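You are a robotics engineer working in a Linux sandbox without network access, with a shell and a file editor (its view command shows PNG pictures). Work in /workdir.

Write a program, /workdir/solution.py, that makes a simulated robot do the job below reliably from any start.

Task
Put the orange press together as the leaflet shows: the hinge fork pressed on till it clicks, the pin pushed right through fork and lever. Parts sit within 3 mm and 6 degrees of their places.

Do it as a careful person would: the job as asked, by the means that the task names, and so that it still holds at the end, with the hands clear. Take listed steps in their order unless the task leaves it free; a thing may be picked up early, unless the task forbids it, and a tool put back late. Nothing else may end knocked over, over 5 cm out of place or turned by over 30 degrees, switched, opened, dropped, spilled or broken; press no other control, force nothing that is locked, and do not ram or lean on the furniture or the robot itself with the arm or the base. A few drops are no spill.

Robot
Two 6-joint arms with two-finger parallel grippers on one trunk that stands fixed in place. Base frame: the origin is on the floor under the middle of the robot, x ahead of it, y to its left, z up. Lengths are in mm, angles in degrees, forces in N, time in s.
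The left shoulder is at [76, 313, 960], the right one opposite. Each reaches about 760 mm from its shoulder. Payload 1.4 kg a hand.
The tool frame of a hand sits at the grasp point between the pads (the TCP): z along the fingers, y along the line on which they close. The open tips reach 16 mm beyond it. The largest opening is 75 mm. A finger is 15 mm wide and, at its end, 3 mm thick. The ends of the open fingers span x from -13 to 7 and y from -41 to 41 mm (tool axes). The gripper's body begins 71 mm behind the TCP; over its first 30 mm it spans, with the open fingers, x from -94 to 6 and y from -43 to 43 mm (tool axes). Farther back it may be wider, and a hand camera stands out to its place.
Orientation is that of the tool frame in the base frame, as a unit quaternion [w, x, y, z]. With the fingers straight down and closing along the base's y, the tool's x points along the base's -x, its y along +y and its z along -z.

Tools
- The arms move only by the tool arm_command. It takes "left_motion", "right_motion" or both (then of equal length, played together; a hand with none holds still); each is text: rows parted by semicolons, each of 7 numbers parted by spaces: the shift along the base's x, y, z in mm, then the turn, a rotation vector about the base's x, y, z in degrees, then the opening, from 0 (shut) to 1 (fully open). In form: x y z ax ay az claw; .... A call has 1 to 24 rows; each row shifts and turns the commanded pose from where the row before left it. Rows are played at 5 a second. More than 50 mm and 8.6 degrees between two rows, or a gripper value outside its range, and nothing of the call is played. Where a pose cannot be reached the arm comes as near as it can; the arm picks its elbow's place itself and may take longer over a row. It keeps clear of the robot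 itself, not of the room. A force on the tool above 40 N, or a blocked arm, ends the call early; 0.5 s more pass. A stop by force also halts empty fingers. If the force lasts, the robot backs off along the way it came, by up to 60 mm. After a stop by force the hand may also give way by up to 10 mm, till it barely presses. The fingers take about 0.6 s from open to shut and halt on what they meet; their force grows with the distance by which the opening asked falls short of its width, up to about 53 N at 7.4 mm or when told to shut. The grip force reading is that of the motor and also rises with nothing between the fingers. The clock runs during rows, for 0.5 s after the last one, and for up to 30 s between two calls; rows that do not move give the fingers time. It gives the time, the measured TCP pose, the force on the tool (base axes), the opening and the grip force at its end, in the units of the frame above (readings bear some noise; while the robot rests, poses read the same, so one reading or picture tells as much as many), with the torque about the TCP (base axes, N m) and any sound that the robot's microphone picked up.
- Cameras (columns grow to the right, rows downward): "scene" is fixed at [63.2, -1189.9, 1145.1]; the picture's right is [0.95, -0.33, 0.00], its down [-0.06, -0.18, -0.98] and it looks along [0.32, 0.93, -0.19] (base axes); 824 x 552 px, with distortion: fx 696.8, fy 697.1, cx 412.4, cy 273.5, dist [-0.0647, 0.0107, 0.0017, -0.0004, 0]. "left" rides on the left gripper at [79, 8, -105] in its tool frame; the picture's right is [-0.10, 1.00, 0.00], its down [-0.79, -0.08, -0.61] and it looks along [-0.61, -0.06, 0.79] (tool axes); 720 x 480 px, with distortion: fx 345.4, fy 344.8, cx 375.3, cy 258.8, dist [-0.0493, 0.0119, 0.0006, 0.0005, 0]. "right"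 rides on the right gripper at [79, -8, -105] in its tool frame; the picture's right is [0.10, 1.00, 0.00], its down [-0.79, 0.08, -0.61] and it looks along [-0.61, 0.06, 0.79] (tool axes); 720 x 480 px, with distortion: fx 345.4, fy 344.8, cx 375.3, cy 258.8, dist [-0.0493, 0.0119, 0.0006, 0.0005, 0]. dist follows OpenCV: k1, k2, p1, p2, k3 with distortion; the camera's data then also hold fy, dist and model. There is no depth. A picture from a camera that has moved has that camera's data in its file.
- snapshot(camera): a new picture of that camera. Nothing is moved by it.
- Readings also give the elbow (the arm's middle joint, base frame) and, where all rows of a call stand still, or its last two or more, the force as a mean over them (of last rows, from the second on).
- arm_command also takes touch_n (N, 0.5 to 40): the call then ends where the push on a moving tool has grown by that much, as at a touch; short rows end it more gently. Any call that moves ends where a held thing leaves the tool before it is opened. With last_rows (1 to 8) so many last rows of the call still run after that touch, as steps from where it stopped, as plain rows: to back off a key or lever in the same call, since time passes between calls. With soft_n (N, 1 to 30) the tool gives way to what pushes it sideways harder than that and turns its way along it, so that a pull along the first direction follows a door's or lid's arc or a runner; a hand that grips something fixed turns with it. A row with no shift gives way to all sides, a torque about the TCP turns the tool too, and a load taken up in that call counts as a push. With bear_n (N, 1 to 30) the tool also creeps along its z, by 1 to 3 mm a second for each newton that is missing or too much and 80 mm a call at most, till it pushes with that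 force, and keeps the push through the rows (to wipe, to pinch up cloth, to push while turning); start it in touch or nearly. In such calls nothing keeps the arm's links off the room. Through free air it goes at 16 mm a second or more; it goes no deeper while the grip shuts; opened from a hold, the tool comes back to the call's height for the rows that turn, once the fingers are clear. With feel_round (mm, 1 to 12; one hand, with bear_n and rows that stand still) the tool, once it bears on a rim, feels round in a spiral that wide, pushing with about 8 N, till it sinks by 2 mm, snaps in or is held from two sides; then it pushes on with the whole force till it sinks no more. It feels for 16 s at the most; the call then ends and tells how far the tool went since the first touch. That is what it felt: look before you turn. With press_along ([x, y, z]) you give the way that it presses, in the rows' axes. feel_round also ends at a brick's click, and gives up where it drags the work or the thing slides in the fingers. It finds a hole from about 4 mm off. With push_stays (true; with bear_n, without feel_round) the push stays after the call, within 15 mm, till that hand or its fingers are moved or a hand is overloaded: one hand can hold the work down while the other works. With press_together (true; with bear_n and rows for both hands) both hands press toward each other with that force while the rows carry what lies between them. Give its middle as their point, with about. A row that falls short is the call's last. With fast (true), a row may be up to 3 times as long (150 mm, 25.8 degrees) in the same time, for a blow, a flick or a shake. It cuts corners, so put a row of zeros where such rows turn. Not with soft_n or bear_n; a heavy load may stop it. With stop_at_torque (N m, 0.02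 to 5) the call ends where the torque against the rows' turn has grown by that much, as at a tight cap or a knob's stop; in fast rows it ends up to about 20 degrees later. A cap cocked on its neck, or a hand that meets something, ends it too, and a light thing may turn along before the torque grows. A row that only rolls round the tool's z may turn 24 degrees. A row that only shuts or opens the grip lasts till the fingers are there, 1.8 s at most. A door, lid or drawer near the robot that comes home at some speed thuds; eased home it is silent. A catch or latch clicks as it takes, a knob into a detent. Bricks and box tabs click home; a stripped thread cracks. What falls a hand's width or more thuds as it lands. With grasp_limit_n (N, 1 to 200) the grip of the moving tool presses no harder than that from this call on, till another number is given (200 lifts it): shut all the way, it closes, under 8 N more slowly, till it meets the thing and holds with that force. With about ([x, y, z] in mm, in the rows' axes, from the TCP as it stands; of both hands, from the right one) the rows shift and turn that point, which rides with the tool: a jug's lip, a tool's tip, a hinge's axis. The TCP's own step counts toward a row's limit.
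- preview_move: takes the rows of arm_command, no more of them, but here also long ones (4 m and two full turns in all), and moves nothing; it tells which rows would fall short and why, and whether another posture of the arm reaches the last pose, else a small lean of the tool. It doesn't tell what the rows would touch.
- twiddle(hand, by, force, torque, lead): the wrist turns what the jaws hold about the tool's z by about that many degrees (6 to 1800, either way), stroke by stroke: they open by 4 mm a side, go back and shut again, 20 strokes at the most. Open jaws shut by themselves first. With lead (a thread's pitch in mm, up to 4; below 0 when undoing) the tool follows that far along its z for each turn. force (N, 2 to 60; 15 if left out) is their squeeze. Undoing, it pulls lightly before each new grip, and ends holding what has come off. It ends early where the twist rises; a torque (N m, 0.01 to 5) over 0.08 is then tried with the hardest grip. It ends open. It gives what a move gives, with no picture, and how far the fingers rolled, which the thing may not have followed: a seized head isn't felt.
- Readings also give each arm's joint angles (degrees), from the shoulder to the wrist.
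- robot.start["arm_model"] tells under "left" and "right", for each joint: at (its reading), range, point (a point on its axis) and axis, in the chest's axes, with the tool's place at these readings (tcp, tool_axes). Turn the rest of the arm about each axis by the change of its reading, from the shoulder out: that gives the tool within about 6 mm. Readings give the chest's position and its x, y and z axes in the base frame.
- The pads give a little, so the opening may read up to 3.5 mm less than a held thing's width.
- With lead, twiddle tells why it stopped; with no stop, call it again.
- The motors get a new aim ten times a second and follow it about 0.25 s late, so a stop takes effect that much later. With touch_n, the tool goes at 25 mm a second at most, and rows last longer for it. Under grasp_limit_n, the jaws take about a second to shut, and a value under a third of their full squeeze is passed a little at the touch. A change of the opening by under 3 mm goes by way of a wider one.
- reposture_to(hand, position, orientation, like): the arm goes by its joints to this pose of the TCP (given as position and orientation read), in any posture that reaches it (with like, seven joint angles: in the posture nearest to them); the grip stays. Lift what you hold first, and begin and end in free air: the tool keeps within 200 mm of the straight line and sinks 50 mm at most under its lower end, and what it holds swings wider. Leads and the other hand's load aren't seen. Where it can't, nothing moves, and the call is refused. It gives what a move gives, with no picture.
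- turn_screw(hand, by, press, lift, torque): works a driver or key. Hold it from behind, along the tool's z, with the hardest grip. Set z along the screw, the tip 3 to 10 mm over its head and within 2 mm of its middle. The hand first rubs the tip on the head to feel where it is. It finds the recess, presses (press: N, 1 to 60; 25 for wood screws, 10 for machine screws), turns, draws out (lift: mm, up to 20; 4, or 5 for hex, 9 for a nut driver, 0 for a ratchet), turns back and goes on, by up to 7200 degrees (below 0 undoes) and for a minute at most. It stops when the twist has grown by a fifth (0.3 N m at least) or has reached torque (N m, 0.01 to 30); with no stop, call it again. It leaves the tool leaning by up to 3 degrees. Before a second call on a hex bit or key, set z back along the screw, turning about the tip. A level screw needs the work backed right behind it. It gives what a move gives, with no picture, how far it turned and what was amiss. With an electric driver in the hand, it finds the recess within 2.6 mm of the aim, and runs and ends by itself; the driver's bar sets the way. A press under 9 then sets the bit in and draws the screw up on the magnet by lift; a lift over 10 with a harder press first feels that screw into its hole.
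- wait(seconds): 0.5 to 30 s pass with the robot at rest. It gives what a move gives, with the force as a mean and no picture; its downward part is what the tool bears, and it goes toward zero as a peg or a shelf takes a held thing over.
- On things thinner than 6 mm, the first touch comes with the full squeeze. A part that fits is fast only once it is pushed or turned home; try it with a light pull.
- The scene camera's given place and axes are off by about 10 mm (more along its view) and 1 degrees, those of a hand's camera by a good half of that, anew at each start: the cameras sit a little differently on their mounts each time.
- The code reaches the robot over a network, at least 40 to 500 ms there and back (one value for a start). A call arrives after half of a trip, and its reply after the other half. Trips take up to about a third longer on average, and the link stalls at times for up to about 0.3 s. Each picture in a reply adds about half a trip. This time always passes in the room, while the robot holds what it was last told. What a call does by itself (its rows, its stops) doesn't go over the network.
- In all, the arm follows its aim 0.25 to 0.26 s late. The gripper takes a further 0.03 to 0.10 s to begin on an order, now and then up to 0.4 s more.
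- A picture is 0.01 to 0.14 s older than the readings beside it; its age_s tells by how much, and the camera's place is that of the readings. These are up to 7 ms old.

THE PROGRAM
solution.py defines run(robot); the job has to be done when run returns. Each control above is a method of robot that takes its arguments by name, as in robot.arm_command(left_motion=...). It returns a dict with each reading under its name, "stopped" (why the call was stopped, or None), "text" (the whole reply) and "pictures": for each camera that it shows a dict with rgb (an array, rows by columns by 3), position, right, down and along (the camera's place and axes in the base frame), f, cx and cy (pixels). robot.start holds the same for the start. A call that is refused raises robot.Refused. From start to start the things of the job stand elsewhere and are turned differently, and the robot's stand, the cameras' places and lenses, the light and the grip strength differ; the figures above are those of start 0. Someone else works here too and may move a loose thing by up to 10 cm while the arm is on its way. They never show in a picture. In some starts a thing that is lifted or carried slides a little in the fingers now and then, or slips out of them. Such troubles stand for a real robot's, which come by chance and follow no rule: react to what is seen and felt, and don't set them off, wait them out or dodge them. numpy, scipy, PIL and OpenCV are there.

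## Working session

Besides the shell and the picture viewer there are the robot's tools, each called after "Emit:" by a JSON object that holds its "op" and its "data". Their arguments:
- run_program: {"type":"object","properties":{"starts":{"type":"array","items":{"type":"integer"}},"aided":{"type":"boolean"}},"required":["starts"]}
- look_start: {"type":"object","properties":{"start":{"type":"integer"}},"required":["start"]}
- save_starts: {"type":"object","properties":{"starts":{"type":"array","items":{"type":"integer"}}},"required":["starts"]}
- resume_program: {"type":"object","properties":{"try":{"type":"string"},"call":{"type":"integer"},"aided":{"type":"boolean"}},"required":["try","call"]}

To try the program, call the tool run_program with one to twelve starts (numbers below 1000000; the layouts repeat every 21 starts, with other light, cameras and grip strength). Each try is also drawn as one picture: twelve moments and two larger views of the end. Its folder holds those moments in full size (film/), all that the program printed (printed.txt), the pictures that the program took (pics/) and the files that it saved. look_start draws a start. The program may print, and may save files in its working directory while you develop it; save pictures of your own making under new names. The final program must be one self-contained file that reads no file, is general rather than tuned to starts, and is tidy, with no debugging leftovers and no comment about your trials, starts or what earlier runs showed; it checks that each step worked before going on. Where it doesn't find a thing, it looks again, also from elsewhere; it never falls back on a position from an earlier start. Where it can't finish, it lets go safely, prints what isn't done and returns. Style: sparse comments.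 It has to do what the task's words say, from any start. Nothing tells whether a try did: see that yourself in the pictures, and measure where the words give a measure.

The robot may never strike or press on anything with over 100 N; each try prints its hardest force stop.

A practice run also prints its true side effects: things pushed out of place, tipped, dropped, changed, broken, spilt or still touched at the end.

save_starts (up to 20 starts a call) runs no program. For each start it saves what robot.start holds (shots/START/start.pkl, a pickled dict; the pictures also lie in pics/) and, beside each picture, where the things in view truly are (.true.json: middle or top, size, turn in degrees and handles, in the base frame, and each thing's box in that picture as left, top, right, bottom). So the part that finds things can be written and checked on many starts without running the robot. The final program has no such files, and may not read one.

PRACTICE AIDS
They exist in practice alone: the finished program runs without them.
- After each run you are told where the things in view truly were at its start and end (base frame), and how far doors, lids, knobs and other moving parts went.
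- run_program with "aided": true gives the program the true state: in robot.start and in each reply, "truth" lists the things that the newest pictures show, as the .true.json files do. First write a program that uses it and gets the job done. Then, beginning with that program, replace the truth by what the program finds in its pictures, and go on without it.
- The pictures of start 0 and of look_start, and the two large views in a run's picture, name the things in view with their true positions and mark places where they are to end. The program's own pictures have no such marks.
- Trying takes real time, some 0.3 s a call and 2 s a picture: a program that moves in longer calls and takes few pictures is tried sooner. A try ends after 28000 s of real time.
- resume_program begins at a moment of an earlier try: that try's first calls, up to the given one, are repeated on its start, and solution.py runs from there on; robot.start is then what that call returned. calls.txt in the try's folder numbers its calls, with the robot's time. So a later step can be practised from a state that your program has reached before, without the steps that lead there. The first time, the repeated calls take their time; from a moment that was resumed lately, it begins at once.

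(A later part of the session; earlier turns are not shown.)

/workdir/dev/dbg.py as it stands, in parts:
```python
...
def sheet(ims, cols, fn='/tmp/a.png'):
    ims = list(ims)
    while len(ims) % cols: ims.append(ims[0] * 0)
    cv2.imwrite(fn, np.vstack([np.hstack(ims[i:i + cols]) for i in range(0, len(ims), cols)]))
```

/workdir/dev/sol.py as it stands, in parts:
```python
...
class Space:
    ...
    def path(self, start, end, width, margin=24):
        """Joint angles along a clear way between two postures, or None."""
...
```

```bash
cd /workdir/dev; cat src/e_arm.py; cat src/a_geo.py | grep -n "^def \|^[A-Z]"; cat src/b_mesh.py | grep -n "^def \|^class \|    def "; cat lib.py
```

```text
# ---------------------------------------------------------------- arms

class Dropped(Exception):
    pass


class Arm:
    """One arm. 'Read' poses and joints are the motors'; all others are corrected by what the camera has seen."""

    # Joint offsets, sag of four joints per metre of lever, shoulder shift, tool nudge.
    PRIOR = np.r_[np.zeros(6), np.radians([0, 0, 8, 0]), np.zeros(9)]
    SPREAD = np.r_[np.radians([1.2, 1.2, 1.2, 2.5, 2.5, 2.5, 1.5, 1.5, 5, 4]), [1.] * 3, [.8] * 3, np.radians([.3] * 3)]
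    SOFTNESS = np.radians([.7, .7, .9, 5.5, 5.7, 8]) / 1000

    def __init__(self, robot, side):
        self.robot, self.side, self.sign = robot, side, 1 if side == 'left' else -1
        start = robot.start
        model = start['arm_model'][side]
        live = [k for k, axis in enumerate(model['axis']) if any(axis)]
        chest = pose(rigid(np.transpose(start['chest axes'])), start['chest position'])
        self.home, self.range = np.radians(model['at'])[live], np.radians(model['range'])[live]
        self.point, self.axis = apply(chest, model['point'])[live], unit(np.array(model['axis'])[live] @ chest[:3, :3].T)
        self.flange = chest @ pose(rigid(np.transpose(model['tool_axes'])), model['tcp'])
        self.wrist = self.point[4] + self.axis[4] * (self.axis[4] @ (self.point[5] - self.point[4]))
        self.errors, self.bias, self.sightings = self.PRIOR.copy(), np.eye(4), []
        self.load, self.hold, self.pinch, self.weight = None, None, 0., 0.
        self.parked, self.heard, self.lag = False, '', np.zeros(6)
        self.note(start)
        self.command, self.opening = self.read.copy(), 75.
        picture = start['pictures'][side]
        self.mount = self.drawn_mount = inv(self.read) @ camera_pose(picture)
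        fingers = picture['rgb'][-50:].reshape(-1, 3).astype(float)
        white = np.median(fingers[fingers.sum(1) < np.percentile(fingers.sum(1), 70)], 0)
        self.white = (white + 1) / (white[0] + 1)

    def chain(self, q):
        """Tool poses, joint points and joint axes for rows of joint angles."""
        q = np.atleast_2d(q)
        R, t, points, axes = np.tile(np.eye(3), (len(q), 1, 1)), np.zeros((len(q), 3)), [], []
        for p, a, angle in zip(self.point, self.axis, (q - self.home).T):
            points.append(R @ p + t)
            axes.append(R @ a)
            K, angle = skew(a), angle[:, None, None]
            R = R @ (np.eye(3) + np.sin(angle) * K + (1 - np.cos(angle)) * (K @ K))
            t = points[-1] - R @ p
        T = np.tile(np.eye(4), (len(q), 1, 1))
        T[:, :3, :3], T[:, :3, 3] = R, t
        return T @ self.flange, np.stack(points, 1), np.stack(axes, 1)

    def solve(self, T):
        """Joint angles, elbow up, for tool poses; the elbow is stretched where they are too far."""
        T = np.reshape(T, (-1, 4, 4))
        P, A, n = self.point, self.axis, self.axis[1]
        x0, z0 = self.flange[:3, 0], self.flange[:3, 2]
        wrist = T[:, :3, :3] @ apply(inv(self.flange), self.wrist) + T[:, :3, 3]
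        swing = angle_about(A[0], self.wrist - P[0], wrist - P[0])
        wrist, x, z = [turned(v, A[0], -swing) for v in (wrist - P[0], T[:, :3, 0], T[:, :3, 2])]
        pitch = angle_about(n, z0, z)
        span = wrist + P[0] - turned(self.wrist - P[3], n, pitch) - P[1]
        upper, fore = P[2] - P[1], P[3] - P[2]
        bend = (dot(span, span) - upper @ upper - fore @ fore) / (2 * norm(upper) * norm(fore))
        elbow = np.arccos(np.clip(bend, -1, 1)) - angle_about(n, upper, fore)
        shoulder = angle_about(n, upper + turned(fore, n, elbow), span)
        x, z = turned(x, n, -pitch), turned(z, n, -pitch)
        yaw = angle_about(A[4], z0, z)
        roll = angle_about(A[5], x0, turned(x, A[4], -yaw))
        q = self.home + np.c_[swing, shoulder, elbow, pitch - shoulder - elbow, yaw, roll]
        middle = self.range.mean(1)
        return (q - middle + np.pi) % (2 * np.pi) - np.pi + middle

    def slack(self, q):
        """Degrees left to the nearest joint limit or to a stretched elbow."""
        low, high = np.degrees(q - self.range[:, 0]), np.degrees(self.range[:, 1] - q)
        return np.minimum(low - [0, 0, 24, 0, 12, 0], high - [0, 0, 12, 0, 12, 0]).min(-1)

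    def offsets(self, q, errors):
        T, points, axes = self.chain(q)
        hand = T[:, :3, :3] @ [-44, 0, -120] + T[:, :3, 3]
        lever = dot(axes, cross(hand[:, None] - points, -Z)) / 1000
        return errors[:6] + lever * np.r_[0, errors[6:10], 0]

    def tools(self, q, errors=None):
        """Where the tool is at these read joint angles."""
        e = self.errors if errors is None else errors
        return shift(e[10:13]) @ self.chain(q + self.offsets(q, e))[0] @ nudge(np.eye(4), e[13:]) @ self.bias

    def joints(self, T):
        """The read joint angles that bring the tool to these poses."""
        e = self.errors
        q = self.solve(shift(-e[10:13]) @ T @ inv(nudge(np.eye(4), e[13:]) @ self.bias))
        return q - self.offsets(q - e[:6], e)

    @property
    def q(self):
        return self.solve(self.read)[0]

    @property
    def tool(self):
        return self.tools(self.q)[0]

    def give(self, q, point, force):
        """How far the joints yield to a force on a point of the tool."""
        T, points, axes = self.chain(q)
        lever = (T[:, :3, :3] @ point + T[:, :3, 3])[:, None] - points
        return (self.SOFTNESS * dot(axes, cross(lever, np.reshape(force, (-1, 1, 3))))).reshape(np.shape(q))

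    def droop(self, q):
        return 0 * q if self.load is None else self.give(q, apply(self.hold, self.load.shape.middle), -self.weight * Z)

    @property
    def asked(self):
        q = self.solve(self.command)[0]
        return q + self.droop(q)

    @property
    def aimed(self):
        return self.tools(self.asked)[0]

    def note(self, reply):
        quaternion = np.roll(reply[self.side + '_orientation'], -1)
        self.read = pose(Rotation.from_quat(quaternion).as_matrix(), reply[self.side + '_position'])
        self.width, self.force = reply[self.side + '_gripper_width'], np.array(reply[self.side + '_wrist_force'])
        self.reply = reply
        if self.load is not None:
            self.load.T = self.tool @ self.hold

    def commands(self, Q):
        low, high = self.range.T
        return self.chain(np.clip(Q - self.droop(Q), low + np.radians([.3, .3, 17, .3, .3, .3]), high - np.radians(.3)))[0]

    def play(self, Q, rest=1, **options):
        """Asks for these read joint angles, a row each. Returns why the arm stopped early, if it did."""
        poses = [self.command]
        for T in self.commands(Q) if len(Q) else []:
            last, d = poses[-1], gap(poses[-1], T)
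            n = int(max(norm(d[:3]) / 48, np.degrees(norm(d[3:])) / 8.4)) + 1
            poses += [nudge(last, d * (k + 1) / n) for k in range(n)]
        poses += poses[-1:] * rest
        rows = [gap(A, B) * np.r_[1, 1, 1, np.degrees([1, 1, 1])] for A, B in zip(poses, poses[1:])]
        for k in range(0, len(rows), 24):
            text = ';'.join(' '.join('%.3f' % v for v in (*row, self.opening / 75)) for row in rows[k:k + 24])
            self.note(self.robot.arm_command(**{self.side + '_motion': text}, **options))
            stopped = self.reply['stopped'] or 'out of reach' in self.reply['text'] and 'out of reach'
            self.command, self.heard = poses[min(k + 24, len(rows))], self.heard + str(self.reply.get('heard', ''))
            if self.load is not None and (self.width < .3 * self.pinch or 'left the tool' in str(stopped)):
                self.load = None
                self.anchor()
                raise Dropped
            if stopped:
                log('stopped', self.side, stopped, self.reply['text'].partition('out of reach')[2][:130])  # dev
                self.anchor()
                return stopped

    def anchor(self):
        """Sets the command anew to where the arm is, since a stop leaves it unknown."""
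        self.command, T = self.read.copy(), self.commands(self.q[None])[0]
        with suppress(self.robot.Refused):
            self.note(self.robot.reposture_to(
                hand=self.side, position=T[:3, 3].tolist(), like=list(self.reply[self.side + '_joint angles']),
                orientation=np.roll(Rotation.from_matrix(T[:3, :3]).as_quat(), 1).tolist()))
            self.command = T
        log('anchor', self.command is T, apart(self.read, T))  # dev

    def steer(self, T, step=12., rest=1, **options):
        """Commands a straight line to the tool pose T, or as far along it as the arm reaches."""
        start = self.aimed
        n = int(max(apart(start, T)[0] / step, apart(start, T)[1] / 4)) + 1
        Q = self.joints(np.array([nudge(start, gap(start, T) * (k + 1) / n) for k in range(n)]))
        Q = Q[np.minimum.accumulate(self.slack(Q)) > min(-4, self.slack(self.asked) - 1)]
        return self.play(Q, max(rest, not len(Q)), **options)

    def settle(self, T, within=1., tries=3, way=None, point=np.zeros(3), weights=np.eye(3)):
        """Brings a point of the tool to its place in T by the readings; False if it is blocked. With a way, each try
        ends in a run-up along it, so that the joints' friction does not bend a move that goes on that way."""
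        self.miss = np.inf  # dev
        goal = self.joints(T)[0]
        back = np.zeros((1, 6)) if way is None else np.outer([1, 1, .5, 0], self.joints(shifted(T, -12 * way))[0] - goal)
        if self.slack(goal) < -4:
            return False
        if apart(self.aimed, T)[0] > 7 or apart(self.tool, T)[0] > 5:
            self.steer(T) if way is None else self.play(goal + back)
        for k in range(tries):
            error, ahead = goal - self.q, apply(T, point) - apply(self.tool, point)
            miss = norm(weights @ ahead) + .2 * apart(self.tool, T)[1]
            self.miss = miss  # dev
            if miss < within * (1 + .06 * k) or np.abs(error).max() > .1:
                break
            self.play(self.asked + error * max(.9 - .15 * k, .35) + back)
            if way is None and self.force @ unit(ahead) < -9:
                log('blocked', ahead, self.force)  # dev
                self.steer(self.tool)
                return False
        self.lag = np.clip(self.asked - self.q, -.04, .04)
        return True

    def press(self, poses, point, forces, step=5.):
        """Goes through tool poses, commanding each so far beyond that a point of the tool presses with its force."""
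        Q = self.joints(poses)
        Q += self.lag + self.give(Q, point, forces)
        n = int(apart(self.aimed, self.tools(Q[:1])[0])[0] / step) + 1
        return self.play(np.r_[np.linspace(self.asked, Q[0], n + 1)[1:-1], Q])

    def grip(self, opening, rows=2, **options):
        self.opening = float(np.clip(opening, 0, 75))
        return self.play([], rows, **options)

    def look(self):
        picture = self.robot.snapshot(camera=self.side)['pictures'][self.side]
        self.read = camera_pose(picture) @ inv(self.drawn_mount)
        view = View(picture, self.tool @ self.mount, self.white, Body(self.fingers, inv(self.mount)))
        view.arm, view.q, self.view = self, self.q, view
        if self.load is not None:
            self.load.T = self.tool @ self.hold
        return view

    def imagine(self, T, width=None):
        """The view that the camera would have from the pose T."""
        return View(self.view.picture, T, hand=Body(hand_shape(self.side, round(width or self.width)), inv(self.mount)))

    @property
    def fingers(self):
        return hand_shape(self.side, round(self.width))

    def trust(self, view):
        """Takes the camera pose that a fit gave the view as the truth near this posture."""
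        self.bias = self.bias @ inv(self.tools(view.q)[0]) @ view.T @ inv(self.mount)

    def find_mount(self, views):
        """Places the camera on the hand by the outlines of the fingers."""
        hands = [Body(v.hand.shape, np.eye(4), rims_only=True) for v in views]
        for v in views:
            v.T, v.hand = self.drawn_mount, None
        d = np.arange(-16.5, 17, 1.5)
        shifts = np.stack(np.meshgrid(d, d, d), -1).reshape(-1, 3)
        outlines = [Outline(v, hand, step=8) for v, hand in zip(views, hands)]
        score = sum(o.rate(o.view.project(o.P - shifts[:, None])) for o in outlines)
        for v in views:
            v.T = shift(shifts[score.argmax()]) @ v.T
        ties = [Tie(views[0], 6, .5, T=self.drawn_mount)] + [Tie(v, .02, .01, views[0]) for v in views[1:]]
        fit(list(zip(views, hands)), ties)
        self.mount = views[0].T
        for v, hand in zip(views, hands):
            v.T, v.hand = self.tools(v.q)[0] @ self.mount, Body(hand.shape, inv(self.mount))

    def spheres(self, q, width, load=np.zeros((0, 3))):
        """Centres and radii that fill the hand, its load and the forearm, for rows of joint angles."""
        T, (_, _, elbow, pitch, yaw, _) = self.tools(q), self.chain(q + self.errors[:6])[1].transpose(1, 0, 2)
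        local, radii = hand_spheres(self.side, round(width))
        limb = [elbow + (pitch - elbow) * t for t in np.linspace(0, 1, 7)] + [(pitch + yaw) / 2, yaw]
        hand = np.r_[load, local] @ T[:, :3, :3].transpose(0, 2, 1) + T[:, None, :3, 3]
        return np.concatenate([hand, np.stack(limb, 1)], 1), np.r_[np.zeros(len(load)), radii, [40] * 6, 46, 44, 52]

    def skin(self, q, width=None):
        """Points on a shell round the whole arm, which the other arm may touch but not enter."""
        centres, radii = self.spheres(q[None], width or self.width)
        _, shoulder, elbow = self.chain(q)[1][0, :3]
        centres, radii = np.r_[centres[0], np.linspace(shoulder, elbow, 7)], np.r_[radii, [45] * 7]
        ball = unit(np.random.default_rng(0).normal(size=(60, 3)))
        few = (radii > 0) | (np.arange(len(radii)) % 8 == 0)
        return np.r_[centres, (centres[few, None] + ball * (radii[few, None, None] + 12)).reshape(-1, 3)]


def camera_pose(picture):
    return pose(rigid(np.c_[picture['right'], picture['down'], picture['along']]), picture['position'])


def sighting(view, outlines, base):
    """What a fitted view says about its camera: joint angles, pose in the base's frame, and a weight matrix."""
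    J = np.vstack([o.slopes()[1] * np.sqrt(o.weight)[:, None] for o in outlines])
    spread = inv(J.T @ J / 2 + 1e-4 * np.eye(6)) + np.diag(np.r_[[.7] * 3, np.radians([.2] * 3)] ** 2)
    return view.q, inv(base.T) @ view.T, np.linalg.cholesky(inv(spread)).T


def calibrate(arms, base):
    """Finds the arms' errors and the place of the base from their sightings of it."""
    arms = [arm for arm in arms if arm.sightings]
    data = [[np.array(column) for column in zip(*arm.sightings)] for arm in arms]

    def unpack(x):
        return nudge(base.T, np.r_[x[:2], 0, 0, 0, x[2] / 100]), Arm.PRIOR + Arm.SPREAD * x[3:].reshape(len(arms), -1)

    def residuals(x):
        T, errors = unpack(x)
        out = [x[3:]]
        for arm, e, (q, seen, W) in zip(arms, errors, data):
            A, B = T @ seen, arm.tools(q, e) @ arm.mount
            miss = dot(W, np.c_[B[:, :3, 3] - A[:, :3, 3], logr(B[:, :3, :3] @ A[:, :3, :3].transpose(0, 2, 1))][:, None])
            out.append((miss / (1 + dot(miss, miss)[:, None] / 40) ** .25).ravel())
        return np.concatenate(out)

    for arm in arms:
        arm.bias = np.eye(4)
    x = np.concatenate([np.zeros(3)] + [(arm.errors - Arm.PRIOR) / Arm.SPREAD for arm in arms])
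    base.T, errors = unpack(least_squares(residuals, x, max_nfev=10, ftol=1e-3).x)
    for arm, e in zip(arms, errors):
        arm.errors = e
12:X, Y, Z = np.eye(3)
18:def rotv(v):
22:def logr(R):
26:def rot(axis, degrees):
30:def pose(R=np.eye(3), p=(0, 0, 0)):
36:def rigid(M):
42:def shift(*p):
46:def shifted(T, d):
50:def apply(T, points):
54:def nudge(T, d):
59:def gap(A, B):
64:def apart(A, B):
69:def unit(v):
73:def cross(a, b):
77:def dot(a, b):
81:def turned(v, axis, angle):
86:def angle_about(axis, u, v):
90:def heading(T):
94:def skew(v):
98:def aim(yaw, tilt=0, roll=0):
9:def loft(rings, colour, bevel=0., hollow=False):
23:def level(outline, z):
27:def circle(r, n=40, x=0., y=0.):
32:def rect(x0, x1, y0, y1):
36:def square(side):
40:def rounded(corners, radii, n=6):
50:def prism(outline, z0, z1, colour, bevel=0., hole=None):
57:def lathe(profile, colour, n=40, x=0., bevel=0., hollow=False):
61:def moved(piece, T):
65:class Shape:
66:    def __init__(self, *pieces):
88:    def cloud(self, step):
import os
_d = os.path.dirname(os.path.abspath(__file__)) if '__file__' in globals() else '/workdir/dev'
for _f in ('sol.py', 'dbg.py', 'wrap.py'):
    exec(compile(open('/workdir/dev/' + _f).read(), '/workdir/dev/' + _f, 'exec'))
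def marks(run, tag=''):
    return sorted(glob.glob('/workdir/runs/%s/marks/*%s*' % (run, tag)))
def overlay(v, bodies, scale=2/3, others=()):
    im = np.ascontiguousarray(v.rgb[..., ::-1]).copy()
    for b in bodies:
        o = Outline(v, b, [*bodies, *others])
        if len(o.P):
            for p in o.place()[1]: cv2.circle(im, tuple(np.rint(p * 16).astype(int)), 16, (255, 0, 0), -1, cv2.LINE_AA, 4)
    return cv2.resize(im[::-1, ::-1], None, fx=scale, fy=scale, interpolation=cv2.INTER_AREA)
```

```bash
cd /workdir/runs; ls | tr '\n' ' '; echo; grep -H "DROPPED" 0{15,16,17,18,19,20,21,22,23,24}*/log.txt 2>/dev/null | cut -c1-140; cat /workdir/dev/t22.py; cat /workdir/dev/tfall.py; cat /workdir/dev/dbg.py /workdir/dev/wrap.py
```

```text
003_start1 004_start1 005_start1 006_start1 007_start3 008_start0 008_start1 008_start13 008_start14 008_start15 008_start16 008_start19 008_start4 009_start0 009_start14 009_start19 010_start1 011_start1 012_start1 013_start1 014_start1 014_start2 014_start5 014_start7 015_start2 015_start5 015_start7 015_start8 016_start2 016_start5 016_start7 016_start8 017_start5 018_start8 019_start21 019_start24 019_start25 019_start34 019_start35 019_start40 020_start22 020_start23 020_start26 020_start27 020_start28 020_start29 020_start46 020_start56 021_start30 021_start31 021_start32 021_start36 021_start67 021_start77 022_start12 022_start17 022_start18 022_start20 022_start33 022_start37 022_start88 022_start98 023_start119 023_start42 023_start43 023_start44 023_start45 023_start47 023_start48 023_start49 023_start50 023_start51 024_start140 024_start161 024_start182 024_start52 024_start53 024_start54 024_start55 024_start57 025_start52 026_start0 026_start1 026_start2 026_start3 026_start4 026_start5 
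019_start40/log.txt:[256 465s] DROPPED fork [ 494.7 -259.5  858.1]
019_start40/log.txt:[673 1141s] DROPPED pin [ 357.6 -178.7  788.4]
020_start28/log.txt:[448 816s] DROPPED pin [ 455.7 -116.9  848.3]
021_start30/log.txt:[264 432s] DROPPED strainer [485.9 315.7 806.2]
021_start30/log.txt:[734 1170s] DROPPED pin [511.4 -75.8 823.3]
021_start36/log.txt:[181 322s] DROPPED funnel [731.8 232.5 948.9]
021_start36/log.txt:[402 674s] DROPPED pin [372.7 -17.4 788.4]
021_start67/log.txt:[101 242s] DROPPED ring [ 704.  -209.7  780.3]
022_start37/log.txt:[287 473s] DROPPED lever [395.5 124.7 818.4]
022_start88/log.txt:[338 552s] DROPPED lever [463.3 237.2 818.1]
022_start88/log.txt:[411 659s] DROPPED pin [ 433.8 -117.5  784.3]
023_start51/log.txt:[100 214s] DROPPED ring [ 576.5 -289.7  793.9]
024_start52/log.txt:[307 529s] DROPPED lever [515.1 132.4 973.4]
024_start53/log.txt:[244 410s] DROPPED fork [ 498.5 -262.3  804.5]
exec(open('/workdir/dev/lib.py').read())
kit=make_kit()
for m in marks(sys.argv[1],'seek')[int(sys.argv[2]):int(sys.argv[3])]:
    job,views,place=unmark(m); t=time.time(); name=m.split('_')[-2]
    s,b=find(kit[name],views,job.bodies(),place,330); print(m[-22:],len(views),'%.2f'%s,b and (apply(b.T,b.shape.middle),b.T[2,:3],b.rest is None),'%.0fs'%(time.time()-t),flush=True)
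"""tfall.py PART N: plans for a part lying in each rest at random places."""
exec(open('/workdir/dev/tplan.py').read().split("if __name__")[0])
name, N = sys.argv[1], int(sys.argv[2]); rng = np.random.default_rng(1)
part = KIT[name]
for ri, rest in enumerate(part.rests):
    if len(sys.argv) > 3 and str(ri) not in sys.argv[3]: continue
    out = []
    for i in range(N):
        k = int(rng.integers(21)); job = fake(k)
        if name not in job.parts: continue
        for n, p in KIT.items():
            if n == name: break
            job.parts[n] = Body(p.shape, job.goal(n)); job.seated.append(n)
        body = job.parts[name]; tree = cKDTree(job.obstacles(body)); a, b = apply(body.T, part.shape.middle)[:2], apply(job.goal(name), part.shape.middle)[:2]
        for _ in range(200):
            p = a + (b - a) * rng.uniform() + rng.normal(size=2) * 50; yaw = rng.uniform(0, 360)
            body.T = pose(rot(Z, yaw), (*p, TABLE)) @ shift(-apply(rest, part.shape.middle) * [1, 1, 0]) @ rest; body.rest = rest
            c = apply(body.T, part.shape.cloud(8))
            if tree.query(c)[0].min() > 6 and apply(inv(job.base.T), c)[:, 1].min() > -250 and apply(inv(job.base.T), c)[:, 1].max() < 120 or 0: break
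        t = time.time(); leg = plan(job, name)
        out.append(('NONE(%d %.0f,%.0f y%.0f gap%.0f)' % (k, *p, yaw, tree.query(c)[0].min())) if leg is None else 'h%d%sc%.0f/%.0fs' % (leg.hops, 'H' * (leg.onward is not None), leg.cost, time.time() - t))
    print(name, ri, rest[2, :3], ' '.join(out), flush=True)
import pickle, glob, json, time, sys
np.set_printoptions(precision=2, suppress=True, linewidth=170)
def picT(p):
    U, _, Vt = np.linalg.svd(np.c_[p['right'], p['down'], p['along']])
    return pose(U @ Vt, p['position'])
def draw(view, outlines, zoom=3, size=None, pad=15, flip=True, text='', focus=None):
    uv = np.vstack([o.place()[1] for o in outlines if focus is None or o.body is focus] + [np.zeros((0, 2))])
    if not len(uv): return np.zeros((size or 100, size or 100, 3), np.uint8)
    c = (uv.min(0) + uv.max(0)) / 2; half = (uv.max(0) - uv.min(0)).max() / 2 + pad
    if size: zoom = size / 2 / half
    n = size or int(2 * half * zoom)
    sg = -1 if flip else 1
    A = np.array([[sg * zoom, 0, n / 2 - sg * zoom * c[0]], [0, sg * zoom, n / 2 - sg * zoom * c[1]]])
    im = cv2.warpAffine(np.ascontiguousarray(view.rgb[..., ::-1]), A, (n, n), flags=cv2.INTER_CUBIC)
    for o in outlines:
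        p = o.place()[1] @ A[:, :2].T + A[:, 2]
        w = o.weight * np.exp(-(o.misses() / 1.5) ** 2) if hasattr(o, 'weight') else np.ones(len(p))
        for q, k in zip(p, w):
            cv2.circle(im, tuple(np.rint(q * 16).astype(int)), 14, (0, 255, 0) if k > .3 else (255, 0, 255), -1, cv2.LINE_AA, 4)
    cv2.putText(im, text, (4, 16), 0, .5, (255, 0, 0), 2)
    return im
def sheet(ims, cols, fn='/tmp/a.png'):
    ims = list(ims)
    while len(ims) % cols: ims.append(ims[0] * 0)
    cv2.imwrite(fn, np.vstack([np.hstack(ims[i:i + cols]) for i in range(0, len(ims), cols)]))
import os, functools
STOP_AFTER = None
RESUME = None
PIC_DIR = None
COUNT = {'calls': 0, 'pics': 0, 'marks': 0}
def _view_state(v):
    d = {k: x for k, x in v.__dict__.items() if k not in ('rgb', 'image', 'classes', 'masks', 'ridges', 'light', 'wood')}
    d['picture'] = {**d['picture'], 'rgb': np.zeros((v.size[1], v.size[0], 0), np.uint8)}
    return d
def _view_getattr(v, k):
    if k != 'rgb': raise AttributeError(k)
    d, n = v.__dict__['source']
    d = d or PIC_DIR
    files = sorted((f for f in glob.glob(d + '/pics/*.png') if not os.path.basename(f).startswith('000')), key=lambda f: int(os.path.basename(f).split('_')[0]))
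    v.rgb = cv2.imread(files[n])[..., ::-1].copy()
    return v.rgb
View.__getstate__ = _view_state
View.__getattr__ = _view_getattr
_look = Arm.look
def _look2(self):
    v = _look(self); v.source = (None, COUNT['pics']); COUNT['pics'] += 1
    return v
Arm.look = _look2
class Tap:
    def __init__(s, robot): s._r = robot; s.start = robot.start; s.Refused = robot.Refused; s.t = 0
    def __getattr__(s, k):
        if k.startswith('__'): raise AttributeError(k)
        def call(**kw):
            r = getattr(s._r, k)(**kw); COUNT['calls'] += 1
            s.t = r.get('time_s', s.t)
            CALLS.append((k, kw, {a: b for a, b in r.items() if a != 'pictures'}))
            return r
        return call
    def __reduce__(s): return (type(None), ())
CALLS = []
FITS = []
class _P(pickle.Pickler):
    def persistent_id(s, o):
        if isinstance(o, Tap): return 'robot'
        if isinstance(o, type) and o.__module__ == Arm.__module__: return 'class:' + o.__name__
        if isinstance(o, dict) and 'pictures' in o and o['pictures']: return 'reply'
class _U(pickle.Unpickler):
    robot = None
    def persistent_load(s, k):
        return s.robot if k == 'robot' else {} if k == 'reply' else globals()[k[6:]]
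def mark(tag, obj):
    os.makedirs('marks', exist_ok=True)
    with open('marks/%03d_%s_c%d.pkl' % (COUNT['marks'], tag, COUNT['calls']), 'wb') as f: _P(f).dump(obj)
    COUNT['marks'] += 1
def unmark(fn, robot=None):
    global PIC_DIR
    PIC_DIR = os.path.dirname(os.path.dirname(fn))
    u = _U(open(fn, 'rb')); u.robot = robot
    return u.load()
def log(*a):
    with open('log.txt', 'a') as f: print('[%d %.0fs]' % (COUNT['calls'], next((c[2]['time_s'] for c in CALLS[::-1] if 'time_s' in c[2]), 0)), *a, file=f)
def finish():
    pickle.dump(CALLS, open('calls.pkl', 'wb')); pickle.dump(FITS, open('fits.pkl', 'wb'))
DEG = np.array([1, 1, 1, 57.3, 57.3, 57.3])
LIVE = False
np.set_printoptions(precision=1, suppress=True, linewidth=200, legacy='1.25')
def shot(tag, outlines, focus=None):
    if not LIVE: return
    os.makedirs('shots', exist_ok=True)
    names = {id(p.shape): n for n, p in JOB.kit.items()}
    FITS.append((COUNT['calls'], tag, [dict(name=names.get(id(o.body.shape), 'base'), T=o.body.T, rest=o.body.rest, cam=o.view.T, source=o.view.source[1], white=o.view.white,
        picture={**o.view.picture, 'rgb': None}, support=o.support(), **{k: getattr(o, k) for k in 'edge rim P out inner outer blur'.split()}) for o in outlines]))
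    ims = []
    for v in {id(o.view): o.view for o in outlines}.values():
        mine = [o for o in outlines if o.view is v]
        ims.append(draw(v, mine, size=400, pad=20 if focus is None else 45, text='%d %s' % (COUNT['calls'], tag), focus=focus))
    cv2.imwrite('shots/%03d_%s.jpg' % (COUNT['calls'], tag), np.hstack(ims))
_mark, _log = mark, log
def mark(tag, obj):
    if LIVE: _mark(tag, obj)
def log(*a):
    _log(*a) if LIVE else print(*a)
def dev_run(robot):
    global LIVE, JOB
    LIVE = True
    cv2.setNumThreads(1)
    robot = Tap(robot); t = time.process_time()
    if RESUME:
        def off(f):
            j = unmark(f)
            return sum(norm(a.read[:3, 3] - robot.start[a.side + '_position']) for a in j.arms) + norm(j.arms[0].drawn_mount[:3, 3] * 0)
        f = min([RESUME] if isinstance(RESUME, str) else RESUME, key=off)
        print('resume', f, off(f))
        job = unmark(f, robot)
        COUNT['calls'] = int(f.split('_c')[-1][:-4])
        COUNT['pics'] = len(robot.start.get('pictures') or ())
        job.kit = make_kit()
        for n, b in job.parts.items(): b.shape = job.kit[n].shape; b.rest = getattr(b, 'rest', job.kit[n].rests[0])
        job.base.shape = BASE.shape
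        job.failures = []
        for a in job.arms: a.__dict__.setdefault('weight', 0); a.__dict__.setdefault('adrift', False)
    else:
        job = Job(robot)
    JOB = job
    try:
        job.work()
        print('done')
    except Stuck as e:
        print('STUCK', e)
    finally:
        mark('end', job); finish(); job.leave(); finish(); print('cpu %.0f' % (time.process_time() - t), 'missing', job.missing())
run = dev_run
```

```bash
cd /workdir/runs; for r in 021* 022* 023* 024*; do echo "$r: $(grep -h 'STUCK\|Error\|^done' $r/printed.txt | head -2 | tr '\n' ' ') $(tail -1 $r/log.txt | cut -c1-14)"; done
```

```text
021_start30: done  [882 1410s] se
021_start31: done  [587 981s] sea
021_start32: done  [698 1210s] se
021_start36: done  [658 1091s] se
021_start67: STUCK the ring cannot be reached  [103 248s] sea
021_start77: STUCK the lever was not found  [445 936s] see
022_start12: done  [391 740s] sea
022_start17: done  [371 610s] sea
022_start18: done  [434 702s] sea
022_start20: done  [498 1015s] se
022_start33: done  [401 705s] sea
022_start37: done  [420 670s] sea
022_start88: done  [468 736s] sea
022_start98: STUCK the funnel cannot be reached  [253 478s] sea
023_start119: STUCK the pin was not found  [500 1012s] se
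023_start42: done  [386 620s] sea
023_start43: done  [362 628s] sea
023_start44: done  [437 728s] sea
023_start45: done  [405 706s] sea
023_start47: done  [482 786s] sea
023_start48: done  [466 860s] sea
023_start49: done  [423 700s] sea
023_start50: done  [397 722s] sea
023_start51: done  [412 751s] sea
024_start140: done  [426 737s] sea
024_start161: done  [438 799s] sea
024_start182: done  [427 714s] sea
024_start52: STUCK the lever cannot be reached  [315 553s] sea
024_start53: done  [421 689s] sea
024_start54: done  [408 730s] sea
024_start55: done  [480 904s] sea
024_start57: done  [384 626s] sea
```

```bash
cd /workdir/runs; grep -H "seek\|DROPPED\|on press\|search\|respot" 026_start0/log.txt | cut -d: -f2- | sed -n '8,80p' | cut -c1-150; ls 026_start0/marks | tr '\n' ' '
```

```text
[193 330s] respot strainer 0.84 [ 0.4  0.9 -1.5  0.3  0.3 -1.8]
[197 334s] respot strainer 0.86 [ 0.2 -2.1 -0.1  0.1  0.1  1.2]
[201 337s] respot strainer 0.87 [ 0.1 -0.1 -0.2  0.  -0.   3.4]
[207 349s] DROPPED strainer [612.6   8.9 907.6]
[211 358s] on press strainer 0.43 [ 0.8  0.1  1.3  1.6 -3.5 -0.4]
[211 358s] on press strainer 0.40 [-0.4 -2.2  5.  -0.2  1.4  0.2]
[211 358s] on press strainer 0.47 [-0.1  0.3  8.6  0.4 -1.4 -0.5]
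[211 358s] on press strainer 0.51 [-0.   1.5 11.5 -0.4 -0.  -0. ]
[211 358s] on press strainer 0.35 [ 2.  -0.4 41.8 -2.2 -3.4 -0.2]
[211 358s] on press strainer 0.51 [ 0.4 -4.   9.4  2.8 -0.7  0. ]
[211 358s] on press strainer 0.57 [ 1.8  1.5 10.2 14.7 -1.9 -3.6]
[211 358s] on press strainer 0.48 [  0.9   2.9  15.9  -2.  -10.6  -5.1]
[211 358s] on press strainer 0.55 [ 0.4  0.6 11.1 12.7 -1.3 -2.2]
[211 358s] on press strainer 0.54 [ 0.5  0.3 10.6 12.  -0.8 -1.8]
[211 358s] on press strainer 0.50 [ 0.5 -3.2  9.8  4.1 -1.3  1.1]
[214 371s] respot strainer 0.39 [ 1.7  0.3 -0.6  1.6 -1.3 -0.3]
[214 371s]   search 0.51 [ 113.2   -0.6  -69.2 -119.5  111.6  -19.8]
[217 379s] seek strainer 0.54 (array([ 729.9, -316.9,  782.9]), array([ 1.,  0., -0.]))
[219 386s] seek strainer 0.53 (array([ 679.6, -277.7,  761.8]), array([ 0.6, -0. , -0.8]))
[222 402s] respot strainer 0.16 [-0.8  6.8 -0.   0.4  0.2 -0. ]
[222 402s]   search 0.21 [-28.9 -29.6 -42.  111.8 102.7  34.1]
[225 411s] seek strainer 0.26 (array([ 733.7, -316.6,  761.8]), array([ 0.6,  0. , -0.8]))
[227 417s] seek strainer 0.44 (array([ 901.7, -535.1,  761.8]), array([ 0.6, -0. , -0.8]))
[230 428s] seek strainer 0.56 (array([ 760.5, -486.9,  761.8]), array([ 0.6, -0. , -0.8]))
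[233 444s] respot strainer 0.23 [-14.6  11.3  -0.9   0.7   0.3   3.5]
[233 444s]   search 0.43 [-34.  -45.1  -0.2  54.6  -9.2  -9.7]
[236 452s] seek strainer 0.48 (array([ 770.9, -584.2,  762.3]), array([ 0.6, -0. , -0.8]))
[238 459s] seek strainer 0.47 (array([ 772.1, -570.8,  783. ]), array([ 1.,  0., -0.]))
[240 468s] seek strainer 0.46 (array([ 775.8, -574.3,  762.1]), array([ 0.6, -0. , -0.8]))
[242 479s] seek strainer 0.42 (array([904.5,  13.9, 754.5]), array([-0. , -0.7, -0.7]))
[244 487s] seek strainer 0.53 (array([ 340.7, -169.2,  783.1]), array([ 1.,  0., -0.]))
[247 498s] respot strainer 0.20 [ 1.3  1.2  0.3  0.3 -0.1 -0.5]
[247 498s]   search 0.31 [ 150.1 -110.2   -1.   -49.3  -36.5   99.5]
[250 505s] seek strainer 0.28 (array([ 628.8, -250.8,  761.8]), array([ 0.6, -0. , -0.8]))
[252 510s] seek strainer 0.22 (array([ 642.2, -257.5,  761.8]), array([ 0.6,  0. , -0.8]))
[254 518s] seek strainer 0.24 (array([ 650.8, -248.5,  761.7]), array([ 0.6, -0. , -0.8]))
[256 525s] seek strainer 0.20 (array([ 650.7, -253.3,  761.8]), array([ 0.6, -0. , -0.8]))
[258 532s] seek strainer 0.50 (array([662.8, 117. , 761.7]), array([ 0.6, -0. , -0.8]))
[260 539s] seek strainer 0.38 (array([ 820.8, -124.3,  783. ]), array([ 1.,  0., -0.]))
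[262 544s] seek strainer 0.51 (array([719. ,  94.2, 790.2]), array([-0.5, -0.1,  0.9]))
[264 551s] seek strainer 0.66 (array([673.4,  43.9, 747.3]), array([ 0.5,  0.3, -0.8]))
[268 573s] on press strainer 0.42 [-1.1  0.8  0.7  0.3  0.3  0.1]
[268 573s] on press strainer 0.52 [-1.3 -0.3  6.9 -0.3  0.1  0.2]
[268 573s] on press strainer 0.54 [-0.3 -1.   7.  -1.1 -2.  -0.3]
[268 573s] on press strainer 0.44 [-0.5  1.8 12.5  2.  -1.3  0. ]
[268 573s] on press strainer 0.22 [  73.8   36.4  -74.   -73.7 -130.7   20.2]
[268 573s] on press strainer 0.48 [-0.7 -1.8 10.8 11.9 -0.5  2.9]
[268 573s] on press strainer 0.45 [-1.6 -3.1  8.2 -0.6 -0.3  0.6]
[268 573s] on press strainer 0.32 [  89.1   47.8  -70.4  -69.2 -127.8   32.1]
[268 573s] on press strainer 0.48 [-1.6 -2.9  9.5  2.7  1.2  0.8]
[268 573s] on press strainer 0.52 [ 0.6 -1.3  6.7 -1.  -4.1  1.2]
[268 573s] on press strainer 0.32 [  89.3   45.7  -70.5  -72.  -126.9   33.6]
[270 580s] seek strainer 0.56 (array([622. , 174.6, 782.9]), array([ 1.,  0., -0.]))
[272 590s] seek strainer 0.39 (array([781.7, 284.4, 782.9]), array([ 1.,  0., -0.]))
[275 600s] seek strainer 0.36 (array([652.5,  66.7, 789.9]), array([0.9, 0.3, 0.2]))
[277 608s] seek strainer 0.45 (array([764.2, 123.1, 761.9]), array([ 0.6, -0. , -0.8]))
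[279 618s] seek strainer 0.56 (array([763.2, 301.2, 783. ]), array([ 1.,  0., -0.]))
[282 636s] respot strainer 0.39 [-30.7  -6.   -0.7   0.3   0.   -7. ]
[282 636s]   search 0.63 [ 36.4  43.5  -0.9   7.8 -75.2 148.6]
000_survey_c43.pkl 001_plan_sleeve_c43.pkl 002_hover_sleeve_c56.pkl 003_plan_sleeve_c86.pkl 004_plan_ring_c86.pkl 005_hover_ring_c101.pkl 006_plan_ring_c149.pkl 007_plan_funnel_c149.pkl 008_hover_funnel_c167.pkl 009_plan_funnel_c189.pkl 010_plan_strainer_c189.pkl 011_plan_strainer_c207.pkl 012_plan_strainer_c215.pkl 013_plan_strainer_c215.pkl 014_seek_strainer_c217.pkl 015_seek_strainer_c219.pkl 016_plan_strainer_c223.pkl 017_seek_strainer_c225.pkl 018_seek_strainer_c227.pkl 019_seek_strainer_c230.pkl 020_plan_strainer_c234.pkl 021_seek_strainer_c236.pkl 022_seek_strainer_c238.pkl 023_seek_strainer_c240.pkl 024_seek_strainer_c242.pkl 025_seek_strainer_c244.pkl 026_plan_strainer_c248.pkl 027_seek_strainer_c250.pkl 028_seek_strainer_c252.pkl 029_seek_strainer_c254.pkl 030_seek_strainer_c256.pkl 031_seek_strainer_c258.pkl 032_seek_strainer_c260.pkl 033_seek_strainer_c262.pkl 034_seek_strainer_c264.pkl 035_plan_strainer_c264.pkl 036_seek_strainer_c270.pkl 037_plan_strainer_c270.pkl 038_seek_strainer_c272.pkl 039_seek_strainer_c275.pkl 040_seek_strainer_c277.pkl 041_seek_strainer_c279.pkl 042_plan_strainer_c283.pkl 043_end_c283.pkl 
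```

```bash
cd /workdir/dev; cat > t23.py <<'E'
exec(open('/workdir/dev/lib.py').read())
fits = pickle.load(open('/workdir/runs/026_start0/fits.pkl','rb'))
for c, tag, os_ in fits:
    if tag in ('press',) or c in (214,): print(c, tag, [(o['source'], '%.2f' % o['support'], len(o['P'])) for o in os_])
E
python t23.py; ls /workdir/runs/026_start0/pics | wc -l; ls /workdir/runs/026_start0; grep -n -i "strainer" /workdir/runs/026_start0/*.txt | grep -v "^/workdir/runs/026_start0/log" | cut -c1-300 | head
```

```text
211 press [(73, '0.35', 77), (74, '0.51', 79)]
211 press [(73, '0.33', 67), (74, '0.46', 65)]
211 press [(73, '0.52', 98), (74, '0.41', 75)]
211 press [(73, '0.52', 121), (74, '0.50', 115)]
211 press [(73, '0.31', 182), (74, '0.39', 169)]
211 press [(73, '0.49', 109), (74, '0.53', 96)]
211 press [(73, '0.52', 102), (74, '0.63', 97)]
211 press [(73, '0.56', 128), (74, '0.39', 119)]
211 press [(73, '0.50', 101), (74, '0.60', 101)]
211 press [(73, '0.50', 101), (74, '0.58', 96)]
211 press [(73, '0.46', 100), (74, '0.55', 97)]
214 respot [(75, '0.39', 191)]
268 press [(97, '0.40', 84), (98, '0.45', 61)]
268 press [(97, '0.44', 86), (98, '0.64', 60)]
268 press [(97, '0.51', 105), (98, '0.58', 67)]
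268 press [(97, '0.48', 142), (98, '0.39', 97)]
268 press [(97, '0.35', 55), (98, '0.12', 78)]
268 press [(97, '0.44', 118), (98, '0.54', 74)]
268 press [(97, '0.41', 134), (98, '0.53', 75)]
268 press [(97, '0.46', 64), (98, '0.22', 84)]
268 press [(97, '0.43', 133), (98, '0.58', 72)]
268 press [(97, '0.50', 108), (98, '0.57', 64)]
268 press [(97, '0.46', 63), (98, '0.22', 89)]
216
calls.pkl
calls.txt
film
film.png
fits.pkl
log.txt
marks
pics
printed.txt
shots
solution.py
/workdir/runs/026_start0/printed.txt:1:STUCK the strainer cannot be reached
/workdir/runs/026_start0/printed.txt:2:cpu 180 missing ['strainer', 'fork', 'lever', 'pin']
```

```bash
cd /workdir/dev; cat > t24.py <<'E'
exec(open('/workdir/dev/lib.py').read())
def pic(run, n):
    files = sorted((f for f in glob.glob('/workdir/runs/%s/pics/*.png' % run) if not os.path.basename(f).startswith('000')), key=lambda f: int(os.path.basename(f).split('_')[0]))
    return cv2.imread(files[n])[::-1, ::-1]
if __name__ == '__main__':
    sheet([pic(sys.argv[1], int(n)) for n in sys.argv[2:]], 2)
E
python t24.py 026_start0 73 74 75 97
```

```text
(no output)
```

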